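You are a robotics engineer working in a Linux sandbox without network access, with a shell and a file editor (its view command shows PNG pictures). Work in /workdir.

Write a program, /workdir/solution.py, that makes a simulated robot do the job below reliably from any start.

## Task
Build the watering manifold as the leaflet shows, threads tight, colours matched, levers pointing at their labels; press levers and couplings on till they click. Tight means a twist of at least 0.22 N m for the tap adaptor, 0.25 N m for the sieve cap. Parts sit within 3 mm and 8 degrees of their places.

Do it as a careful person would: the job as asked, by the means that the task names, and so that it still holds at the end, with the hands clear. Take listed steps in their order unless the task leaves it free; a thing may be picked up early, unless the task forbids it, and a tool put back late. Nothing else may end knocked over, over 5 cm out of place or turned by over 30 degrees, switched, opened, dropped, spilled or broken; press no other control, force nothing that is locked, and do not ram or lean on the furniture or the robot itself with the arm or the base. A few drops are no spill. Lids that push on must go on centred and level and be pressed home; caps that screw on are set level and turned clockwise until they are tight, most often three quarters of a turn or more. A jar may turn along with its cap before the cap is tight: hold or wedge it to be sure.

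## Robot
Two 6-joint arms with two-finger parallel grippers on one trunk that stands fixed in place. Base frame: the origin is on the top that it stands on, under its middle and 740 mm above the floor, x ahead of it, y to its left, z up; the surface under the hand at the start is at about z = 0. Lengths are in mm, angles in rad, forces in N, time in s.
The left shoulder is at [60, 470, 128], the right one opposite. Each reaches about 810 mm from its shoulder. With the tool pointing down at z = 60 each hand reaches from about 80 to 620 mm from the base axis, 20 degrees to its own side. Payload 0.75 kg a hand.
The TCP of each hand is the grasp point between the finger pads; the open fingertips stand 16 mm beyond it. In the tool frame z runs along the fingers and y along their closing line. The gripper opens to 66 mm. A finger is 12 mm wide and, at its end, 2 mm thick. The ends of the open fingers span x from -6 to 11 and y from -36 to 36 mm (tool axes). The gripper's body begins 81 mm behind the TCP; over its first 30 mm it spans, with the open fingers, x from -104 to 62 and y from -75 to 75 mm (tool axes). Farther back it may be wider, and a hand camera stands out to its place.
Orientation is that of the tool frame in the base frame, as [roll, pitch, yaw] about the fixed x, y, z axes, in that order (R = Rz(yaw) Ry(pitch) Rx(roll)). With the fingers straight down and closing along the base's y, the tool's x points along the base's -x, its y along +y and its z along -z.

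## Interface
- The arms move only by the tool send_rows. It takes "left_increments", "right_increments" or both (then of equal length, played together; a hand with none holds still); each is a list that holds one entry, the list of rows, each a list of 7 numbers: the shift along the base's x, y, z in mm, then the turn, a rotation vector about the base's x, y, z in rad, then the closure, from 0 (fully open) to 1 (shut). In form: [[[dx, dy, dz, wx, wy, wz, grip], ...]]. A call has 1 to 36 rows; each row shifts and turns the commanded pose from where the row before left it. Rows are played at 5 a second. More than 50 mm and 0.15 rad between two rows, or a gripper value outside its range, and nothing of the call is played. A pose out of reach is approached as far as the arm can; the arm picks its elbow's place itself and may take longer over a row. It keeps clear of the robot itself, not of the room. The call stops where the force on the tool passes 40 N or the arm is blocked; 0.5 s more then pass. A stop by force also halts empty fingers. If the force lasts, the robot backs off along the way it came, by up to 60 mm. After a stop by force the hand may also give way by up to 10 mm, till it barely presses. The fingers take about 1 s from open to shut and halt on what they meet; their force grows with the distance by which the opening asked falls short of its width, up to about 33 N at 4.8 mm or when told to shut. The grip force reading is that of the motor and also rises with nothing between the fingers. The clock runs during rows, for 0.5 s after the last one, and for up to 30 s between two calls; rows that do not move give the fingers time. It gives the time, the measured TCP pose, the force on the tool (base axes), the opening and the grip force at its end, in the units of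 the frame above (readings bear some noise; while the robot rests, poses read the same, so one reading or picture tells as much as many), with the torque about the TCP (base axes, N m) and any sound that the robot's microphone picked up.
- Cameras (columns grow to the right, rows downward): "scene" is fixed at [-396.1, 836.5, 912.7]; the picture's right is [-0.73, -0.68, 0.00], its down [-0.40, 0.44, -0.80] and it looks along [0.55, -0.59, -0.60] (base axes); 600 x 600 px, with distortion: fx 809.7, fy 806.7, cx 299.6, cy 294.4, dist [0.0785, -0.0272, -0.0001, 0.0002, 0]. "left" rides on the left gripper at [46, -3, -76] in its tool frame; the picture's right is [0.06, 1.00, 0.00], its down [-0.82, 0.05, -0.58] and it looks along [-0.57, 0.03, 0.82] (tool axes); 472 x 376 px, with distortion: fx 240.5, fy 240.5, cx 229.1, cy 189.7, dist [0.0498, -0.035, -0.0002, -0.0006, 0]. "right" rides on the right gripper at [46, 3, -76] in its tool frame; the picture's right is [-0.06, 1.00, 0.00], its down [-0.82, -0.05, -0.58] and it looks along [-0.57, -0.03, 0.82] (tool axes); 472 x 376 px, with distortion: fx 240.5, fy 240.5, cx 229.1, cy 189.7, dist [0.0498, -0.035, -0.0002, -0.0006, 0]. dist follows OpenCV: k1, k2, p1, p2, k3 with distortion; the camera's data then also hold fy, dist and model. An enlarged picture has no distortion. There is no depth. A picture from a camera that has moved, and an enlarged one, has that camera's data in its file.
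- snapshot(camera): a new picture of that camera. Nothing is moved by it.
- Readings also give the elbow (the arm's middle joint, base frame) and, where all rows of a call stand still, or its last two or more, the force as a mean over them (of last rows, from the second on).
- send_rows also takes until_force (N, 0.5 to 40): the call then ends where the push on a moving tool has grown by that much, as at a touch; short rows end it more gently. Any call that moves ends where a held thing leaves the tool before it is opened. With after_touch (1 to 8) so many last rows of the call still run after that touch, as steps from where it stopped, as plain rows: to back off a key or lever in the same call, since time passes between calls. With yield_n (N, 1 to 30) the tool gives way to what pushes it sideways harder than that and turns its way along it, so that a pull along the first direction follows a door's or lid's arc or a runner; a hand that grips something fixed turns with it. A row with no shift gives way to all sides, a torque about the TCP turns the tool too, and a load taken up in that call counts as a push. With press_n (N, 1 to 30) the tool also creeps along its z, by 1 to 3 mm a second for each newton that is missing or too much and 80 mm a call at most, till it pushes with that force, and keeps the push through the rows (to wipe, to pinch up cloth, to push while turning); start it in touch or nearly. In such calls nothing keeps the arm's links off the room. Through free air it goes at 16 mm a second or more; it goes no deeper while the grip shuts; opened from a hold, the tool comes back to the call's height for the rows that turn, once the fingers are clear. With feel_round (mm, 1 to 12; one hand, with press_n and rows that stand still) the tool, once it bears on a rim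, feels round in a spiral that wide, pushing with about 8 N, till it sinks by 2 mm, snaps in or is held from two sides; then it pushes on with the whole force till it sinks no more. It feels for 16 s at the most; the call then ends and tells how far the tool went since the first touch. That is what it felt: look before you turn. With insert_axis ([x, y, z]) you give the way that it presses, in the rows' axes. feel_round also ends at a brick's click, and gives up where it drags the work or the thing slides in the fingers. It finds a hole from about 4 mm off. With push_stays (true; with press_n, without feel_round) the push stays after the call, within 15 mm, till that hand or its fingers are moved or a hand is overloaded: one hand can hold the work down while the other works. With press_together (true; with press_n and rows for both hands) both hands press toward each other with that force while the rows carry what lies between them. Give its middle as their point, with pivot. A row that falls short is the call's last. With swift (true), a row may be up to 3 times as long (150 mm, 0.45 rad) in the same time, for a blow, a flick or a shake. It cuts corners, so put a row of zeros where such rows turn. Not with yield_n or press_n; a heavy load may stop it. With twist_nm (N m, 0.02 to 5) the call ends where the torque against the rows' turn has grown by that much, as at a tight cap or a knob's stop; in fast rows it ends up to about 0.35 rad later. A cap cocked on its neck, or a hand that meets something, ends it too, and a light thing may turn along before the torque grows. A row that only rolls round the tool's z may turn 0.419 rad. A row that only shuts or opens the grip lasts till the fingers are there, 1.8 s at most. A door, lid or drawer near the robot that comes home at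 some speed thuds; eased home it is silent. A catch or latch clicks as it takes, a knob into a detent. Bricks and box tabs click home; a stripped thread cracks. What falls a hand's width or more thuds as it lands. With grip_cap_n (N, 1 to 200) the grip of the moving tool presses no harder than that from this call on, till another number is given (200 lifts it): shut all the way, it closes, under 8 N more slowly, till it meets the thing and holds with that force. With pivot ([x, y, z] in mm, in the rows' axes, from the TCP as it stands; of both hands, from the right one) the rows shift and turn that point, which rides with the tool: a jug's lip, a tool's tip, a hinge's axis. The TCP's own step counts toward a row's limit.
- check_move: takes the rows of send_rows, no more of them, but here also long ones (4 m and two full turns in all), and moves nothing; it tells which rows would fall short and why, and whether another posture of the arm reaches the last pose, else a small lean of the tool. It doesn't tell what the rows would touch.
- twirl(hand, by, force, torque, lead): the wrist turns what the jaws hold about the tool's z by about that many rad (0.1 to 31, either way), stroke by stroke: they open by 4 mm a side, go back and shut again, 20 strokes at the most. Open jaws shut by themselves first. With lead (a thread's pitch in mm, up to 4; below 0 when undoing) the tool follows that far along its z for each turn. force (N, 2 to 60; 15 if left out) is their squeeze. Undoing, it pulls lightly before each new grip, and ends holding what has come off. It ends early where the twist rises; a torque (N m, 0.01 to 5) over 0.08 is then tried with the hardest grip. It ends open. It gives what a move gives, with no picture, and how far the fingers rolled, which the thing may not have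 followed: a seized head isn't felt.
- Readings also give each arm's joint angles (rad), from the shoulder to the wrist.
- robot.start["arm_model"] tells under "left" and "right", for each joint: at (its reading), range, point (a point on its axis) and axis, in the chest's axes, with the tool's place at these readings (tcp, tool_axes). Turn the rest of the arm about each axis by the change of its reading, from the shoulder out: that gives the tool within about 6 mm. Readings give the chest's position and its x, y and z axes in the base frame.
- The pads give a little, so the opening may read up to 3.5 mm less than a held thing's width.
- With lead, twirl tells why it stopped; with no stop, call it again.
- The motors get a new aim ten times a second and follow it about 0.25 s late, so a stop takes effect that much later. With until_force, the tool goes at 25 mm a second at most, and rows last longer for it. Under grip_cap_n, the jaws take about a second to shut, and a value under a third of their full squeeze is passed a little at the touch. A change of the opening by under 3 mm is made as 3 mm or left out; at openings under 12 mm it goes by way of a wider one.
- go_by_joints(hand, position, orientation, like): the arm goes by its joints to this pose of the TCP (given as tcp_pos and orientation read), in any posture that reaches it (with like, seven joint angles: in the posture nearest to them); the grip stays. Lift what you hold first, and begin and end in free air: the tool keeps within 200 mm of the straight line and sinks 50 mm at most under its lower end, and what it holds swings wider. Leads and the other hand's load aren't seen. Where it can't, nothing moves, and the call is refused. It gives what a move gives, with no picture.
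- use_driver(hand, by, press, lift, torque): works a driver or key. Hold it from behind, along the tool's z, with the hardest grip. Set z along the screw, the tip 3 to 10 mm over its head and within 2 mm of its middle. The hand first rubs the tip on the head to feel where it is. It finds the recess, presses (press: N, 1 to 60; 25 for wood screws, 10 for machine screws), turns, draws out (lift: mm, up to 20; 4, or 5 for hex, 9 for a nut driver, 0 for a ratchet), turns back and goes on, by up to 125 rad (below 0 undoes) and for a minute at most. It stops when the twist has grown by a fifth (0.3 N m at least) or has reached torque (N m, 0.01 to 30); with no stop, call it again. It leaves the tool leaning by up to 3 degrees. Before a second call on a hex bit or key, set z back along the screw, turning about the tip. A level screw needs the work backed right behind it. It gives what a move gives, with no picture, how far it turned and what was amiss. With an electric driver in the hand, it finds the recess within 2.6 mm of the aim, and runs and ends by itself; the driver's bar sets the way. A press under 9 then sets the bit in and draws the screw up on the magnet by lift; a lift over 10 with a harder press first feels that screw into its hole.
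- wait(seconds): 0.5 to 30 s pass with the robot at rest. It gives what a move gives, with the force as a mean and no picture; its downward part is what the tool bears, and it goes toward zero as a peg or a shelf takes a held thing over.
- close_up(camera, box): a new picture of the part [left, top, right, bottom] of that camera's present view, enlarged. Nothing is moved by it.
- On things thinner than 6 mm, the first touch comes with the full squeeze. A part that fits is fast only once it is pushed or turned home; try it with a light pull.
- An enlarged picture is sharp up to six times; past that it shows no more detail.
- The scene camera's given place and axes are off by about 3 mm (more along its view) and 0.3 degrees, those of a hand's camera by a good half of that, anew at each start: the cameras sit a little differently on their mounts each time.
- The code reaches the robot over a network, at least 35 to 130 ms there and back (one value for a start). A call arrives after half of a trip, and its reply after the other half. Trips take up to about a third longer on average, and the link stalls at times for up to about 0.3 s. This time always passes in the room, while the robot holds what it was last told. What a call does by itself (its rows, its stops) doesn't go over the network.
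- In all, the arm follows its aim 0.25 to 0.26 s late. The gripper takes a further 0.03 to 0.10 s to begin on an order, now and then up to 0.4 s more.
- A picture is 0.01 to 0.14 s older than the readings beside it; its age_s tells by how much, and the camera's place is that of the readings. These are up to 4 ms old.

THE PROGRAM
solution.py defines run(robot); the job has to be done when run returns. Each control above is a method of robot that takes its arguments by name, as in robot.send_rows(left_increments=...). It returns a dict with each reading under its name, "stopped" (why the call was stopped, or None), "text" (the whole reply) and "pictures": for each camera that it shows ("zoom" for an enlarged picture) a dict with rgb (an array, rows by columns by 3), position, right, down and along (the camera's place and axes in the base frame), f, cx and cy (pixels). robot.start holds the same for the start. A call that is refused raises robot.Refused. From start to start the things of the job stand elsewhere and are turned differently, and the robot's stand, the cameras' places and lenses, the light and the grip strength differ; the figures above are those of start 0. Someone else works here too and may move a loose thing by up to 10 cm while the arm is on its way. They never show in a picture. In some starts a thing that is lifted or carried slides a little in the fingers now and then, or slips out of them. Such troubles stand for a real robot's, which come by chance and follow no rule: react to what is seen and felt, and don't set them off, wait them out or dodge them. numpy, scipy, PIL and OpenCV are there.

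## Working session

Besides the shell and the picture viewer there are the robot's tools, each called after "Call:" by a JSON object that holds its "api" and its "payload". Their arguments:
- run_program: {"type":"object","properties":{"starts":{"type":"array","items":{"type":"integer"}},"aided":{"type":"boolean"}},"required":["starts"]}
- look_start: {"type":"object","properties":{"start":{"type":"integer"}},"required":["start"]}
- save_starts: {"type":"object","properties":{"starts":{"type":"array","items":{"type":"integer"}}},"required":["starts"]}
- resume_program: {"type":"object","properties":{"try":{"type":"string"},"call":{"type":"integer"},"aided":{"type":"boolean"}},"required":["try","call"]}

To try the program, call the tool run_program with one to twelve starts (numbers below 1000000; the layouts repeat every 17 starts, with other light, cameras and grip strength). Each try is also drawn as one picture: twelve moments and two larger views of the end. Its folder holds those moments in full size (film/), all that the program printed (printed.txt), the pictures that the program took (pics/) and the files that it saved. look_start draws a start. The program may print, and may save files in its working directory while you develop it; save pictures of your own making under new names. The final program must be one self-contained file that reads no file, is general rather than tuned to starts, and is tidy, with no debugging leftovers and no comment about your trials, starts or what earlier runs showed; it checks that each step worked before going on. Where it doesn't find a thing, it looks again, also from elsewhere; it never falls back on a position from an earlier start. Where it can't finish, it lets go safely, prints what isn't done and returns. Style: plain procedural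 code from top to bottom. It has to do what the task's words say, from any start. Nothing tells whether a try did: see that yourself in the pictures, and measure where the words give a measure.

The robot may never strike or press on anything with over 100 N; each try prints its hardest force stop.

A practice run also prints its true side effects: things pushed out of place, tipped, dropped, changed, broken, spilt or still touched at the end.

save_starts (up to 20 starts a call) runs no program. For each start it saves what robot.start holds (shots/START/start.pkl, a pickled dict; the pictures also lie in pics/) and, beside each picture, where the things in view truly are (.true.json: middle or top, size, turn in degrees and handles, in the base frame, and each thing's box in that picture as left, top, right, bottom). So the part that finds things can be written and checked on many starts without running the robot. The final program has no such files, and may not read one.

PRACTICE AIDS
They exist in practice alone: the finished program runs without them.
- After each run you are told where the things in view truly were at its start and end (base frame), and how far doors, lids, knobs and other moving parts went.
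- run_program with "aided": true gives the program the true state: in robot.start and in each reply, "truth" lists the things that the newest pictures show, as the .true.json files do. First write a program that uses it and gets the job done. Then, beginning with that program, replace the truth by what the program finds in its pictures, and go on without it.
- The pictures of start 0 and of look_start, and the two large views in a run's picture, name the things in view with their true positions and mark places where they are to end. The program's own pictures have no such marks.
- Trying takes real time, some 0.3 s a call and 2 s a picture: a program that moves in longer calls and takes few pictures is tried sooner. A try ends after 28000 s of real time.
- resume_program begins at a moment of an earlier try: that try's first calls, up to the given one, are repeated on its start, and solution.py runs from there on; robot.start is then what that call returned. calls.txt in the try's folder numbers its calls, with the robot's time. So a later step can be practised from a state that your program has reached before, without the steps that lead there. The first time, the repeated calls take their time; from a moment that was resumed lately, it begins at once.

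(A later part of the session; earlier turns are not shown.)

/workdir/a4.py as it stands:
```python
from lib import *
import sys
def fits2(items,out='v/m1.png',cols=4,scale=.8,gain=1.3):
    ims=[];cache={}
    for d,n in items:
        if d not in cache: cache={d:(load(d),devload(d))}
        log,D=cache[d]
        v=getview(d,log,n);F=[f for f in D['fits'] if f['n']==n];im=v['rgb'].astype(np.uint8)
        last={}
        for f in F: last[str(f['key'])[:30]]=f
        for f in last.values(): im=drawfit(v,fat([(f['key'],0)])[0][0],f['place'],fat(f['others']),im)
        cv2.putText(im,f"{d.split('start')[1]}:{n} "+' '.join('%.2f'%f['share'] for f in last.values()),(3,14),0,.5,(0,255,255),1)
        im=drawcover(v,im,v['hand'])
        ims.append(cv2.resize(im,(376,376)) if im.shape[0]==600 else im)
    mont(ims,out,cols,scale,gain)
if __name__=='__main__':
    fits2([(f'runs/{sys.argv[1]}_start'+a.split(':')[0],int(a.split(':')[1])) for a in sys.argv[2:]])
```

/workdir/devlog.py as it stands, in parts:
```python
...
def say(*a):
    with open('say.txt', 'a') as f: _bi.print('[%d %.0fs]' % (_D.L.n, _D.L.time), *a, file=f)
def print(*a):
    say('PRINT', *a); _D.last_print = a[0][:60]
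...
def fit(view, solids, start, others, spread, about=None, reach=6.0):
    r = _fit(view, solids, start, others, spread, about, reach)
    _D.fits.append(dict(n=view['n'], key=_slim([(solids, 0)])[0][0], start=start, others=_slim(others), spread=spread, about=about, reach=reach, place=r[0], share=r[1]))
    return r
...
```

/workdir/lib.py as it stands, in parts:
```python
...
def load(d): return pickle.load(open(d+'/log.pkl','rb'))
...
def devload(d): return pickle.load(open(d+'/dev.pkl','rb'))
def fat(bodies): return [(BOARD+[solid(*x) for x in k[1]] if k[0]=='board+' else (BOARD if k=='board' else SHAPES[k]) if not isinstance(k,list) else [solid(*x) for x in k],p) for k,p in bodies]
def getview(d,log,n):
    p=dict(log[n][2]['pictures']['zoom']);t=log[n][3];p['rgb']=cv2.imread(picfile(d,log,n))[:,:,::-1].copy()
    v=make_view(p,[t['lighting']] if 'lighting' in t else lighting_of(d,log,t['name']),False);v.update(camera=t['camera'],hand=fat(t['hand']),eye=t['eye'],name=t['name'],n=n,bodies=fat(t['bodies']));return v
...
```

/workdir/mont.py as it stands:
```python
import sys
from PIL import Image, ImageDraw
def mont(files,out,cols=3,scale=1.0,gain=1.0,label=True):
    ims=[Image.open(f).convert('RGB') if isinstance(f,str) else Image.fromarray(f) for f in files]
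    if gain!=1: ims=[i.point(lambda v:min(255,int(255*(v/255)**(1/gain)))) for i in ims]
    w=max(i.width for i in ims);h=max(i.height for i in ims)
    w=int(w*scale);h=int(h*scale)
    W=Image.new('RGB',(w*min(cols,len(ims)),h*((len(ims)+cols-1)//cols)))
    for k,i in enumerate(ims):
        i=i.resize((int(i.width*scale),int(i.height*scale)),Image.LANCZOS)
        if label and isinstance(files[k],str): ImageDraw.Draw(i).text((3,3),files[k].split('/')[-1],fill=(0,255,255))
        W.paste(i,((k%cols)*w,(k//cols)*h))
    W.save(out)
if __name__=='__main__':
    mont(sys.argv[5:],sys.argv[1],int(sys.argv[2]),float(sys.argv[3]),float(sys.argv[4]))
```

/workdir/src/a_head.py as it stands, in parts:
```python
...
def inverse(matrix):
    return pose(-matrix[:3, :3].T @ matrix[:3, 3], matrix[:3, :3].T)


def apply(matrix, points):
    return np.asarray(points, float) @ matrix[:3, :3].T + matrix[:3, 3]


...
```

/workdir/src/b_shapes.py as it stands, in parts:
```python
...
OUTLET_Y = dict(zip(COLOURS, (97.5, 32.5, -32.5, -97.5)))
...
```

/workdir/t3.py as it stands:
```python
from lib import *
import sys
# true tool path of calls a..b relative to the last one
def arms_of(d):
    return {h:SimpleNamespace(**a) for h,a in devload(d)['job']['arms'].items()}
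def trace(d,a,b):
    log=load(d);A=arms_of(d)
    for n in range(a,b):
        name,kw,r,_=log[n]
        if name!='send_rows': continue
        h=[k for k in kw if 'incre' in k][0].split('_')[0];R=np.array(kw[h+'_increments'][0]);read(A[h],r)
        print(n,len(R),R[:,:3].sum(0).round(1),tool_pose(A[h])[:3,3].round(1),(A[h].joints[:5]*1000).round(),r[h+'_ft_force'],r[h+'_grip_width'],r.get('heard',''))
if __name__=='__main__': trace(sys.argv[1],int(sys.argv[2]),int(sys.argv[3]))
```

```bash
cd /workdir && awk -F'[][ ]' '$2>=1290 && $2<=1570' runs/021_start21/say.txt | cut -c1-140 | grep -v sight_seat\ ; echo; awk -F'[][ ]' '$2>=1195 && $2<=1235' runs/021_start31/say.txt | cut -c1-170;  export OMP_NUM_THREADS=1; python3 t3.py runs/021_start31 1198 1212; python3 -c "
import pickle;s=pickle.load(open('shots/0/start.pkl','rb'));print(s['arm_model']['left']['range'])"
```

```text
[1292 1772s] sink   h 10.8 [-64.41  33.06  46.01] off [0.51 0.47] 8.1
[1295 1775s] look_in_hand   True [ 0.02 -0.68 19.48] [ 0.  0. -1.] 0.76
[1301 1781s] sink   h 10.2 [-64.7   32.57  45.41] off [0.28 0.03] 8.4
[1304 1784s] look_in_hand   True [ 0.45 -0.86 19.26] [ 0.  0. -1.] 0.76
[1311 1791s] sink   h 10.7 [-63.67  32.67  45.57] off [0.25 0.09] 14.8
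[1314 1794s] look_in_hand   True [ 0.32 -0.81 18.86] [-0.01  0.   -1.  ] 0.72
[1319 1799s] sink   h 12.0 [-66.56  31.65  47.23] off [-0.45 -0.84] 8.0
[1322 1801s] look_in_hand   True [ 0.21 -0.8  19.3 ] [ 0.  0. -1.] 0.78
[1329 1809s] sink   h 10.7 [-63.48  33.15  45.89] off [ 1.44 -0.35] 14.5
[1332 1811s] look_in_hand   True [ 1.02 -0.96 18.44] [ 0.01  0.   -1.  ] 0.68
[1337 1816s] sink   h 12.6 [-65.16  30.88  47.48] off [-0.04 -0.48] 6.8
[1340 1819s] look_in_hand   True [ 0.22 -0.94 19.17] [ 0.  0. -1.] 0.76
[1346 1825s] sink   h 11.6 [-62.21  34.19  46.8 ] off [1.47 0.38] 9.1
[1349 1827s] look_in_hand   True [ 1.12 -0.9  18.41] [ 0.01 -0.   -1.  ] 0.58
[1355 1834s] sink   h 12.7 [-66.01  31.05  47.55] off [ 0.07 -0.15] 10.8
[1358 1836s] look_in_hand   True [ 1.02 -0.77 18.28] [ 0.  0. -1.] 0.71
[1368 1847s] sink   h 3.4 [-62.97  32.41  38.56] off [0.77 1.09] 14.9
[1378 1859s] sink   h -3.2  off [-0.51 -0.23] 10.9
[1385 1868s] press_home [1.8, 10.9, 11.9, 17.3, 18.6, (19.5, 'snap'), 2.4, 1.0]
[1387 1868s] sight_seated lever of the yellow outlet [0.4  0.08 2.3 ] [ 0.    0.   -0.02] 0.79
[1387 1868s] choose ===== lever of the blue outlet [ 309.5  -558.83   -1.69] {'right': [0.0, -0.25, 0.25]}
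[1387 1868s] plan_move right [ 87.73 -70.71   0.  ] tips 0 q [1.3  0.3  1.92 0.34 0.94 1.53]
[1394 1881s] pick right [ 307.84 -558.11   -0.6 ] w 10.7 q [-0.18  0.13  2.19 -0.14  1.04 -0.45]
[1396 1882s] look_in_hand   True [21.92  1.1  25.82] [ 0.25  0.   -0.97] 0.92
[1398 1888s] look_in_hand   True [22.41  0.88 26.57] [ 0.25  0.   -0.97] 0.92
[1402 1893s] sink   h -1.9 [-225.44   72.23   -1.91] off [-1.48  0.25] 7.5
[1405 1897s] put_down [ 87.73 -70.71   0.  ]
[1412 1905s] pick right [ 86.24 -70.33  -1.29] w 19.2 q [1.37 0.31 1.91 0.34 0.92 1.58]
[1414 1906s] look_in_hand   True [-2.29  0.14 19.68] [ 0.25 -0.   -0.97] 0.79
[1416 1914s] look_in_hand   True [-2.87 -0.97 19.74] [ 0.25 -0.   -0.97] 0.7
[1418 1915s] look_in_hand   True [-4.42 -1.   19.96] [ 0.25 -0.   -0.97] 0.73
[1424 1922s] sink   h 10.0 [-64.92 -32.37  45.16] off [0.03 0.13] 9.0
[1427 1924s] look_in_hand   True [-4.52 -1.43 20.4 ] [ 0.25 -0.   -0.97] 0.81
[1433 1930s] sink   h 9.4 [-65.04 -32.14  44.61] off [-0.07  0.33] 9.5
[1436 1933s] look_in_hand   True [-4.29 -1.17 20.06] [ 0.25 -0.   -0.97] 0.68
[1442 1940s] sink   h 9.8 [-64.36 -32.84  45.02] off [ 0.48 -0.26] 10.8
[1445 1942s] look_in_hand   True [-4.26 -0.87 20.27] [ 0.25 -0.   -0.97] 0.76
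[1452 1949s] sink   h 9.6 [-64.12 -31.41  44.79] off [-0.14  0.97] 15.7
[1455 1952s] look_in_hand   True [-6.02 -0.84 22.49] [ 0.33  0.   -0.94] 0.86
[1462 1960s] sink   h 7.3 [-65.75 -32.6   42.53] off [ 0.22 -0.07] 9.9
[1465 1962s] look_in_hand   True [-5.43 -1.08 22.26] [ 0.33  0.   -0.95] 0.81
[1472 1970s] sink   h 7.6 [-65.11 -31.85  42.85] off [-0.21 -0.43] 10.8
[1475 1972s] look_in_hand   True [-5.42 -0.78 21.69] [ 0.33  0.   -0.94] 0.86
[1482 1980s] sink   h 7.9 [-64.55 -34.8   43.11] off [ 0.31 -1.21] 10.4
[1485 1982s] look_in_hand   True [-5.55 -1.13 21.97] [ 0.33  0.   -0.94] 0.92
[1492 1990s] sink   h 7.9 [-63.7  -29.57  43.05] off [-0.02  1.6 ] 9.3
[1495 1992s] look_in_hand   True [-5.67 -1.11 22.21] [ 0.33  0.   -0.94] 0.84
[1502 2000s] sink   h 7.2 [-66.13 -34.62  42.46] off [ 0.09 -0.85] 10.6
[1505 2002s] look_in_hand   True [-5.81 -1.06 22.  ] [ 0.33  0.   -0.94] 0.86
[1513 2011s] sink   h 7.6 [-63.8  -33.46  42.78] off [-0.06  0.24] 14.6
[1516 2013s] look_in_hand   True [-5.64 -1.1  22.06] [ 0.33  0.   -0.94] 0.85
[1523 2021s] sink   h 7.1 [-66.36 -31.82  42.28] off [-0.13 -0.56] 7.0
[1525 2023s] PRINT lever of the blue outlet: the lever doesn't go onto its seat
[1528 2032s] look_in_hand   True [-3.85  0.35 22.74] [ 0.33  0.   -0.94] 0.73
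[1533 2038s] sink   h -4.8 [-198.88   98.34   -4.83] off [-0.46  0.7 ] 7.8
[1536 2042s] put_down [112.96 -45.11   0.  ]
[1539 2046s] recover []
[1539 2046s] choose ===== lever of the blue outlet [112.58 -44.33   0.  ] {'right': [0.0, -0.25, 0.25]}
[1550 2058s] pick right [113.38 -44.32  -2.37] w 19.2 q [1.31 0.38 1.78 0.33 0.97 1.6 ]
[1552 2059s] look_in_hand   True [-2.65  0.68 22.37] [ 0.25  0.01 -0.97] 0.65
[1554 2067s] look_in_hand   True [-3.69 -0.96 22.97] [ 0.25  0.01 -0.97] 0.74
[1556 2068s] look_in_hand   True [-3.84 -0.54 23.35] [ 0.25  0.01 -0.97] 0.84
[1563 2076s] sink   h 8.1 [-65.5  -34.1   43.29] off [-0.45 -1.45] 11.1
[1566 2078s] look_in_hand   True [-3.79 -0.58 22.96] [ 0.25  0.01 -0.97] 0.82

[1201 1471s] press_home [11.2, 13.6, 15.5, 17.3, 19.3, (19.0, 'snap'), 7.3, 1.5]
[1202 1471s] sight_seat   [-0.48  0.1   0.42] 0.7
[1203 1471s] sight_seated lever of the yellow outlet [-0.17  0.1   0.71] [ 0.   -0.   -0.01] 0.95
[1203 1471s] choose ===== lever of the red outlet [ 293.85 -196.01    0.16] {'left': [0.0, -0.25, 0.25]}
[1203 1471s] plan_move left [141.38  59.73   0.  ] tips 0 q [-1.02  0.38  1.97 -1.    0.88  2.01]
[1209 1481s] PRINT lever of the red outlet: the hand doesn't get down to the lever
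[1212 1485s] recover []
[1212 1485s] choose ===== lever of the red outlet [ 280.32 -200.97   -0.28] {'left': [0.0, -0.25, 0.25]}
[1212 1485s] plan_move left [141.46  59.8    0.  ] tips 0 q [-1.02  0.38  1.96 -0.99  0.89  2.01]
[1219 1492s] pick left [ 281.06 -201.18   -0.35] w 45.2 q [-1.13  1.05  0.68 -0.47  0.79  0.65]
[1221 1493s] look_in_hand   True [  5.3  -13.37  22.06] [-0.65  0.   -0.76] 0.75
[1223 1497s] look_in_hand   True [  5.84 -13.43  21.26] [-0.64  0.01 -0.77] 0.96
[1228 1503s] sink   h -0.1 [-213.54  -51.44   -0.  ] off [-0.56 -2.12] 8.6
[1231 1506s] put_down [141.46  59.8    0.  ]
1198 2 [-0.6  1.6 -2.9] [289.1 141.4  67.7] [-950.  246. 1790.  -38. 1083.] [0.9, -4.1, 19.0] 0.0 snap
1199 3 [  5.4 -11.   19.8] [289.2 141.3  67.9] [-950.  246. 1790.  -37. 1083.] [0.4, -1.3, 7.3] 0.0 
1200 1 [0. 0. 0.] [288.8 141.5  67.8] [-951.  243. 1794.  -36. 1079.] [1.7, -1.8, 1.5] 32.0 
1201 4 [-1.7 -2.5 54.3] [284.7 139.5 109.1] [-964.  186. 1727.  -35. 1201.] [0.2, -0.5, -3.6] 32.0 
1204 23 [  30.  -277.7  -41.8] [ 313.5 -143.    69.7] [-1060.   813.   972.  -535.   794.] [0.4, -1.1, 1.7] 58.0 
1206 4 [-17.5 -31.6 -37.4] [ 294.2 -171.    29.2] [-1110.   946.   850.  -514.   774.] [-3.4, 7.6, 0.3] 58.0 
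1208 3 [ -1.  -14.8 -16.3] [ 299.8 -184.7   18.2] [-1114.  1030.   729.  -494.   789.] [-4.0, 11.6, 3.3] 58.0 
1209 2 [-6.5 -7.4 -6.1] [ 300.9 -190.2   18.3] [-1116.  1055.   684.  -492.   795.] [-3.3, 11.9, 9.0] 58.0 
1210 3 [7.8 2.5 2.3] [ 301.4 -191.5   18. ] [-1114.  1060.   678.  -501.   792.] [3.0, 1.5, 10.6] 58.4 
1211 1 [-0.  0. -0.] [ 301.4 -191.4   18. ] [-1114.  1059.   679.  -501.   792.] [1.6, 0.9, 10.1] 58.4 
[[-3.05433, 3.05433], [-1.81514, 1.22173], [0.0, 0.0], [0.03491, 3.10669], [-3.05433, 3.05433], [-1.8326, 2.19911], [-3.05433, 3.05433]]
```

```bash
cd /workdir && cat > a9.py <<'EOF'
import sys,re,glob,numpy as np
np.set_printoptions(precision=1,suppress=True,linewidth=200)
Y=dict(red=97.5,yellow=32.5,blue=-32.5,orange=-97.5);ENG=dict(sieve=60,cap=82.2,valve=60,adaptor=66.3,lever=40,coupling=87)
T={};M={}
for f in sorted(glob.glob(f'runs/{sys.argv[1]}_start*/say.txt')):
    seat=None;k=0
    for l in open(f):
        w=l.split()
        if w[2]=='choose': kind=w[4];spot=(0,177.5) if kind in('sieve','cap') else (-65*(kind=='lever'),Y[w[7]])
        if w[2]=='pick': hand=w[3];k=0;seat=None
        if w[2]=='look_in_hand': ih=np.array(l.split('[')[2].split(']')[0].split(),float);lean=float(l.split('[')[3].split()[0])
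        if w[2]=='sight_seat': seat=np.array(l.split('[')[2].split(']')[0].split(),float)
        if w[2]=='sink' and seat is not None and '[' in l.split('off')[0].split(' h ')[1]:
            p=np.array(l.split('[')[2].split(']')[0].split(),float)-seat;k+=1
            if p[2]<ENG[kind]: T.setdefault(kind,[]).append((f[14:16],hand[0],k,lean,*(p[:2]-spot),p[2],ih[1]));seat=None
            else: M.setdefault(kind,[]).append(p[2])
for kind,R in T.items():
    print(kind,'tries',np.bincount([r[2] for r in R])[1:],'offset mean',np.mean([r[4:7] for r in R],0),'sd',np.std([r[4:7] for r in R],0),'miss z',np.sort(M.get(kind,[])))
if len(sys.argv)>2:
  for r in T[sys.argv[2]]: print(r[:3],np.array(r[3:]).tolist().__class__(np.round(r[3:],2).tolist()))
EOF
python3 a9.py 021 lever; OMP_NUM_THREADS=1 python3 a4.py 021 21:1418 21:1419 21:1445 21:1446 21:1455 21:1456 21:1505 21:1506
```

```text
sieve tries [10] offset mean [ 0.1  0.  50.5] sd [0.6 0.6 0.7] miss z []
cap tries [10] offset mean [ 0.   0.  79.7] sd [0.4 0.4 0.5] miss z []
valve tries [41  1] offset mean [-4.  -1.  52.7] sd [27.2  6.3  8.2] miss z [65.2]
adaptor tries [37  1] offset mean [-0.2  0.3 63.9] sd [0.4 0.5 0.3] miss z [67.5]
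lever tries [22 10  1  0  1  0  0  0  0  1  1  1] offset mean [-3.4  3.7 35.2] sd [21.8 21.2  6.7] miss z [41.9 42.3 42.4 42.5 42.5 42.7 42.8 42.9 42.9 43.  43.1 43.1 43.1 43.2 43.3 43.4 43.4 43.5 43.6 43.7 43.8 43.9 44.1 44.2 44.2 44.3 44.6 44.6 44.6 44.7 44.8 44.9 44.9 44.9 45.  45.2 45.4 45.9 45.9
 46.  46.  46.5 46.8 47.2 47.8 47.9]
coupling tries [31  2  1  0  1] offset mean [ 0.3  0.  82.1] sd [0.3 0.3 0.4] miss z [96.3 96.5 96.5 96.6 97.2 97.6 97.7 98.2]
('17', 'r', 1) [0.0, 0.81, 0.16, 35.4, -0.91]
('17', 'r', 1) [0.0, 0.24, 0.11, 36.22, -0.04]
('17', 'r', 1) [0.0, 0.87, 0.43, 36.64, -1.02]
('17', 'r', 2) [0.25, -0.03, -0.45, 36.11, -0.1]
('19', 'r', 1) [0.25, 0.54, 0.5, 34.97, -0.36]
('19', 'r', 2) [0.0, 0.64, 0.12, 37.18, -0.48]
('19', 'r', 1) [-0.0, 0.22, 0.44, 36.04, 0.21]
('19', 'r', 1) [-0.0, 0.79, 0.19, 35.99, 0.04]
('20', 'r', 1) [0.01, -0.07, -0.2, 35.96, 0.48]
('20', 'r', 1) [0.0, 0.09, 0.56, 35.95, -0.11]
('20', 'r', 1) [-0.0, -0.11, 0.02, 35.63, -0.13]
('20', 'r', 1) [0.02, 0.23, 0.17, 36.61, 0.39]
('21', 'r', 2) [0.01, 0.05, 0.29, 36.2, -1.03]
('21', 'r', 10) [0.0, 2.03, -0.09, 38.56, -0.77]
('21', 'r', 12) [0.33, -133.88, 130.84, -4.83, 0.35]
('21', 'r', 5) [0.25, -1.56, 0.57, 35.39, -1.41]
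('21', 'r', 3) [0.25, 0.49, 0.04, 36.58, 0.78]
('25', 'r', 2) [-0.0, 0.01, 0.03, 37.28, -0.83]
('25', 'r', 2) [0.01, 0.05, 0.48, 37.26, -1.15]
('25', 'r', 1) [0.0, 0.31, 0.21, 36.07, 0.55]
('25', 'l', 1) [-0.0, 0.41, 0.06, 36.05, 1.32]
('30', 'r', 1) [0.24, 0.59, 0.43, 35.8, 0.11]
('30', 'r', 1) [0.0, 0.78, 0.7, 37.49, -0.49]
('30', 'r', 2) [0.0, 0.12, 0.2, 37.32, -0.41]
('30', 'l', 2) [0.0, 0.16, -0.46, 36.16, 0.16]
('31', 'r', 1) [-0.0, -0.18, -0.11, 36.7, -0.71]
('31', 'l', 1) [0.25, 0.36, 0.14, 36.69, -0.5]
('31', 'l', 1) [0.0, 0.29, 0.17, 35.86, 0.58]
('31', 'l', 1) [0.01, 0.21, -0.36, 36.01, 0.07]
('32', 'r', 2) [-0.0, -0.14, 0.2, 36.56, 0.15]
('32', 'r', 1) [0.01, 0.16, 0.52, 37.32, -1.13]
('32', 'r', 1) [0.0, -0.04, 0.08, 35.87, 0.49]
('32', 'l', 11) [0.25, -1.4, -1.27, 35.0, 1.69]
('33', 'r', 1) [-0.0, 0.04, 0.36, 35.94, -0.23]
('33', 'r', 2) [0.0, -0.09, 0.59, 35.94, -1.57]
('33', 'r', 2) [0.0, 0.75, 0.8, 37.08, -1.17]
('33', 'r', 1) [0.01, 0.27, -0.02, 37.11, -0.94]
```

View /workdir/v/m1.png

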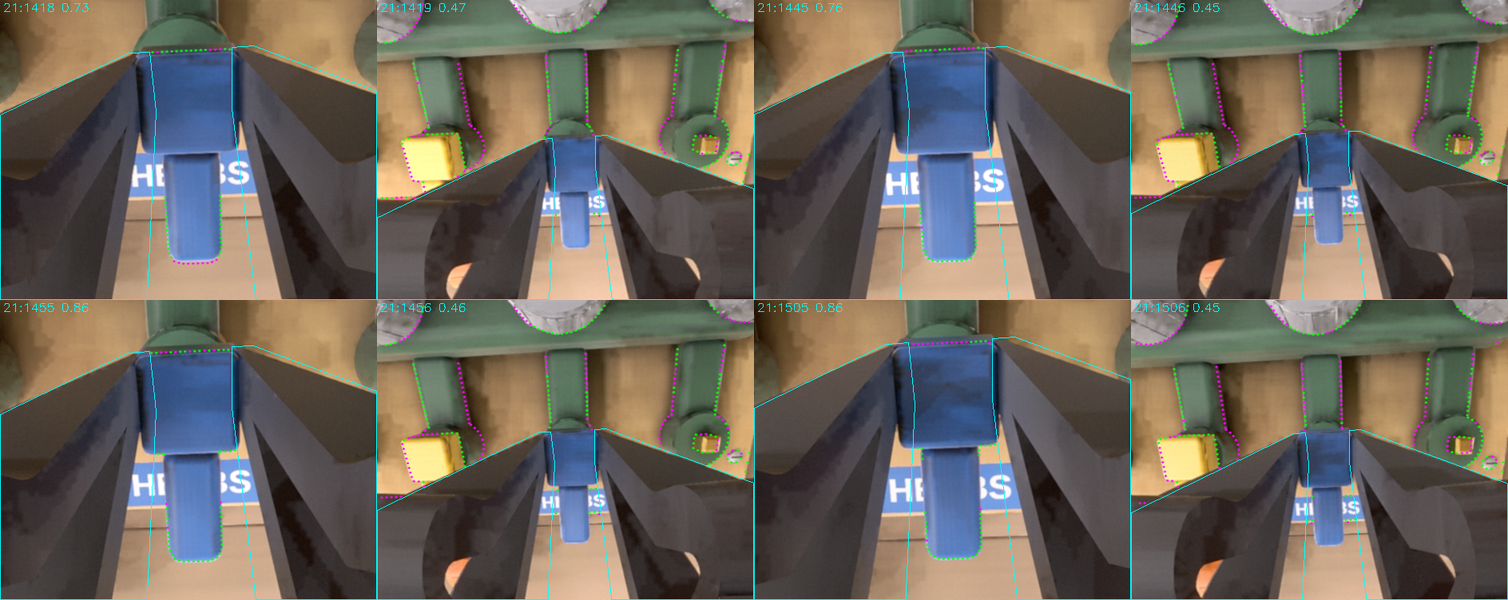

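```bash
cd /workdir && cat > a10.py <<'EOF'
from lib import *
import sys
Yc=OUTLET_Y;ENG=dict(sieve=60,cap=82.2,valve=60,adaptor=66.3,lever=40,coupling=87)
C=[]
for s in (17,19,20,21,24,25,30,31,32,33):
    d=f'runs/021_start{s}';log=load(d);F={f['n']:f for f in devload(d)['fits']};seat=None
    for l in open(d+'/say.txt'):
        w=l.split();n=int(w[0][1:])
        if w[2]=='choose': kind=w[4];spot=(0,177.5) if kind in('sieve','cap') else (-65*(kind=='lever'),Yc[w[7]])
        if w[2] in('pick','PRINT'): seat=None
        if w[2]=='sight_seat': seat=n
        if w[2]=='sink' and seat is not None and '[' in l.split('off')[0].split(' h ')[1]:
            p=np.array(l.split('[')[2].split(']')[0].split(),float)
            if p[2]<ENG[kind]-1 and seat in F:
                v=getview(d,log,seat);C.append((s,seat,kind,spot,p,F[seat],{k:v[k] for k in ('rgb','camera','f','centre','size')},v))
                f=F[seat];B=fat([(f['key'],0)])[0][0];O=fat(f['others']);res=[]
                for sp,reach in (([.8]*3+[.002]*3,6),([1.5]*3+[.002]*3,6),([1.5]*3+[.002]*3,16),([2,2,1]+[.002]*3,16),([3]*3+[.004]*3,16)):
                    pl,sh,_=fit(v,B,f['start'],O,sp,f['about'],reach)
                    res.append((*(apply(inverse(pl)@f['start'],p)[:2]-spot),sh))
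                C[-1]=(s,seat,kind,np.array([(*(p[:2]-spot),0)]+res));seat=None
pickle.dump(C,open('v/a10.pkl','wb'))
for kind in ENG:
    R=np.array([c[3] for c in C if c[2]==kind]);print(kind,len(R),'rms',np.sqrt((R[:,:,:2]**2).sum(2).mean(0)).round(2),'max',np.linalg.norm(R[:,:,:2],axis=2).max(0).round(1),'share min',R[:,:,2].min(0).round(2),'mean',R[:,3,:2].mean(0).round(2))
for c in C:
    if np.linalg.norm(c[3][:,:2],axis=1).max()>1.6: print(c[:3],c[3].round(1).tolist())
EOF
OMP_NUM_THREADS=1 python3 a10.py
```

```text
sieve 10 rms [1.18 0.88 0.88 0.88 0.88 0.92] max [2.8 1.6 1.6 1.6 1.6 1.7] share min [0.   0.79 0.79 0.79 0.79 0.79] mean [ 0.11 -0.02]
cap 10 rms [0.93 0.54 0.37 0.37 0.36 0.34] max [1.9 1.  0.5 0.5 0.5 0.4] share min [0.   0.73 0.74 0.74 0.73 0.74] mean [0.02 0.  ]
valve 41 rms [1.15 0.79 0.7  0.56 0.55 0.57] max [3.5 3.7 2.8 1.5 1.5 1.5] share min [0.   0.1  0.41 0.57 0.55 0.56] mean [0.11 0.  ]
adaptor 38 rms [0.97 0.72 0.74 0.74 0.74 0.74] max [2.4 1.3 1.4 1.4 1.4 1.4] share min [0.   0.6  0.58 0.58 0.58 0.59] mean [-0.17  0.36]
lever 36 rms [1.16 0.71 0.69 0.68 0.68 0.66] max [2.7 2.  2.1 2.1 2.1 2. ] share min [0.   0.48 0.48 0.48 0.48 0.48] mean [0.21 0.15]
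coupling 35 rms [0.73 0.55 0.57 0.57 0.57 0.61] max [1.4 1.1 1.2 1.2 1.2 1.1] share min [0.   0.59 0.6  0.59 0.58 0.58] mean [0.36 0.05]
(17, 1114, 'lever') [[2.0, 0.4, 0.0], [0.8, 0.2, 0.6], [0.5, 0.1, 0.6], [0.5, 0.1, 0.6], [-0.3, 0.1, 0.6], [-0.3, 0.0, 0.6]]
(19, 244, 'cap') [[1.6, -0.4, 0.0], [0.8, -0.4, 0.7], [0.3, 0.0, 0.7], [0.3, 0.0, 0.7], [0.3, -0.0, 0.7], [0.3, 0.1, 0.7]]
(19, 383, 'valve') [[1.7, 0.4, 0.0], [1.1, 0.6, 0.9], [1.1, 0.6, 0.9], [1.1, 0.6, 0.9], [1.1, 0.6, 0.9], [1.0, 0.6, 0.9]]
(21, 209, 'sieve') [[1.5, -0.6, 0.0], [1.4, -0.6, 0.9], [1.5, -0.6, 0.9], [1.5, -0.6, 0.9], [1.5, -0.6, 0.9], [1.6, -0.6, 0.9]]
(21, 1359, 'lever') [[2.0, -0.1, 0.0], [2.0, -0.1, 0.5], [2.1, -0.1, 0.5], [2.1, -0.1, 0.5], [2.1, -0.1, 0.5], [2.0, -0.3, 0.5]]
(21, 1596, 'lever') [[-1.6, 0.6, 0.0], [-0.6, 0.4, 0.5], [-0.6, 0.4, 0.5], [-0.6, 0.4, 0.5], [-0.6, 0.4, 0.5], [-0.6, 0.4, 0.5]]
(32, 169, 'sieve') [[-1.8, 2.2, 0.0], [-0.6, 1.1, 0.9], [-0.5, 1.0, 0.9], [-0.5, 1.0, 0.9], [-0.5, 1.0, 0.9], [-0.5, 1.0, 0.9]]
(32, 207, 'cap') [[-1.3, 1.4, 0.0], [-0.5, 0.8, 0.9], [-0.0, 0.3, 1.0], [-0.0, 0.3, 1.0], [-0.0, 0.3, 1.0], [0.0, 0.3, 1.0]]
(32, 329, 'valve') [[2.5, 0.6, 0.0], [0.1, -0.0, 0.8], [0.0, -0.0, 0.7], [0.0, -0.0, 0.7], [0.0, -0.0, 0.7], [0.1, -0.2, 0.8]]
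(32, 359, 'valve') [[1.3, 1.3, 0.0], [0.2, -0.1, 0.9], [0.2, -0.1, 0.9], [0.2, -0.1, 0.9], [0.2, -0.1, 0.9], [0.2, -0.1, 0.9]]
(32, 392, 'valve') [[3.4, 0.4, 0.0], [3.7, 0.5, 0.1], [2.8, -0.4, 0.4], [-0.4, -0.5, 0.8], [-0.4, -0.5, 0.8], [-0.4, -0.5, 0.8]]
(32, 496, 'valve') [[-0.3, 1.6, 0.0], [-0.0, 0.4, 0.9], [0.1, 0.4, 0.9], [0.1, 0.4, 0.9], [0.1, 0.4, 0.9], [0.1, 0.4, 0.9]]
(32, 528, 'adaptor') [[1.8, 1.6, 0.0], [-0.4, 0.4, 0.8], [-0.8, 0.3, 0.8], [-0.8, 0.3, 0.8], [-0.8, 0.3, 0.8], [-0.8, 0.3, 0.8]]
(32, 829, 'adaptor') [[-1.8, -0.0, 0.0], [-0.6, 0.1, 0.8], [-0.4, 0.2, 0.8], [-0.4, 0.2, 0.8], [-0.4, 0.2, 0.8], [-0.4, 0.3, 0.8]]
(32, 1245, 'lever') [[-1.3, 0.9, 0.0], [-0.0, 0.1, 0.8], [-0.0, 0.1, 0.8], [-0.0, 0.1, 0.8], [-0.0, 0.1, 0.8], [-0.0, 0.1, 0.8]]
(32, 1409, 'lever') [[-1.4, -2.3, 0.0], [-1.4, -1.3, 0.7], [-1.4, -1.2, 0.7], [-1.4, -1.2, 0.7], [-1.4, -1.2, 0.7], [-1.4, -1.2, 0.7]]
(33, 1181, 'lever') [[1.2, 1.8, 0.0], [0.8, 0.8, 0.5], [0.8, 0.8, 0.5], [0.8, 0.8, 0.5], [0.8, 0.8, 0.5], [0.7, 0.8, 0.6]]
```

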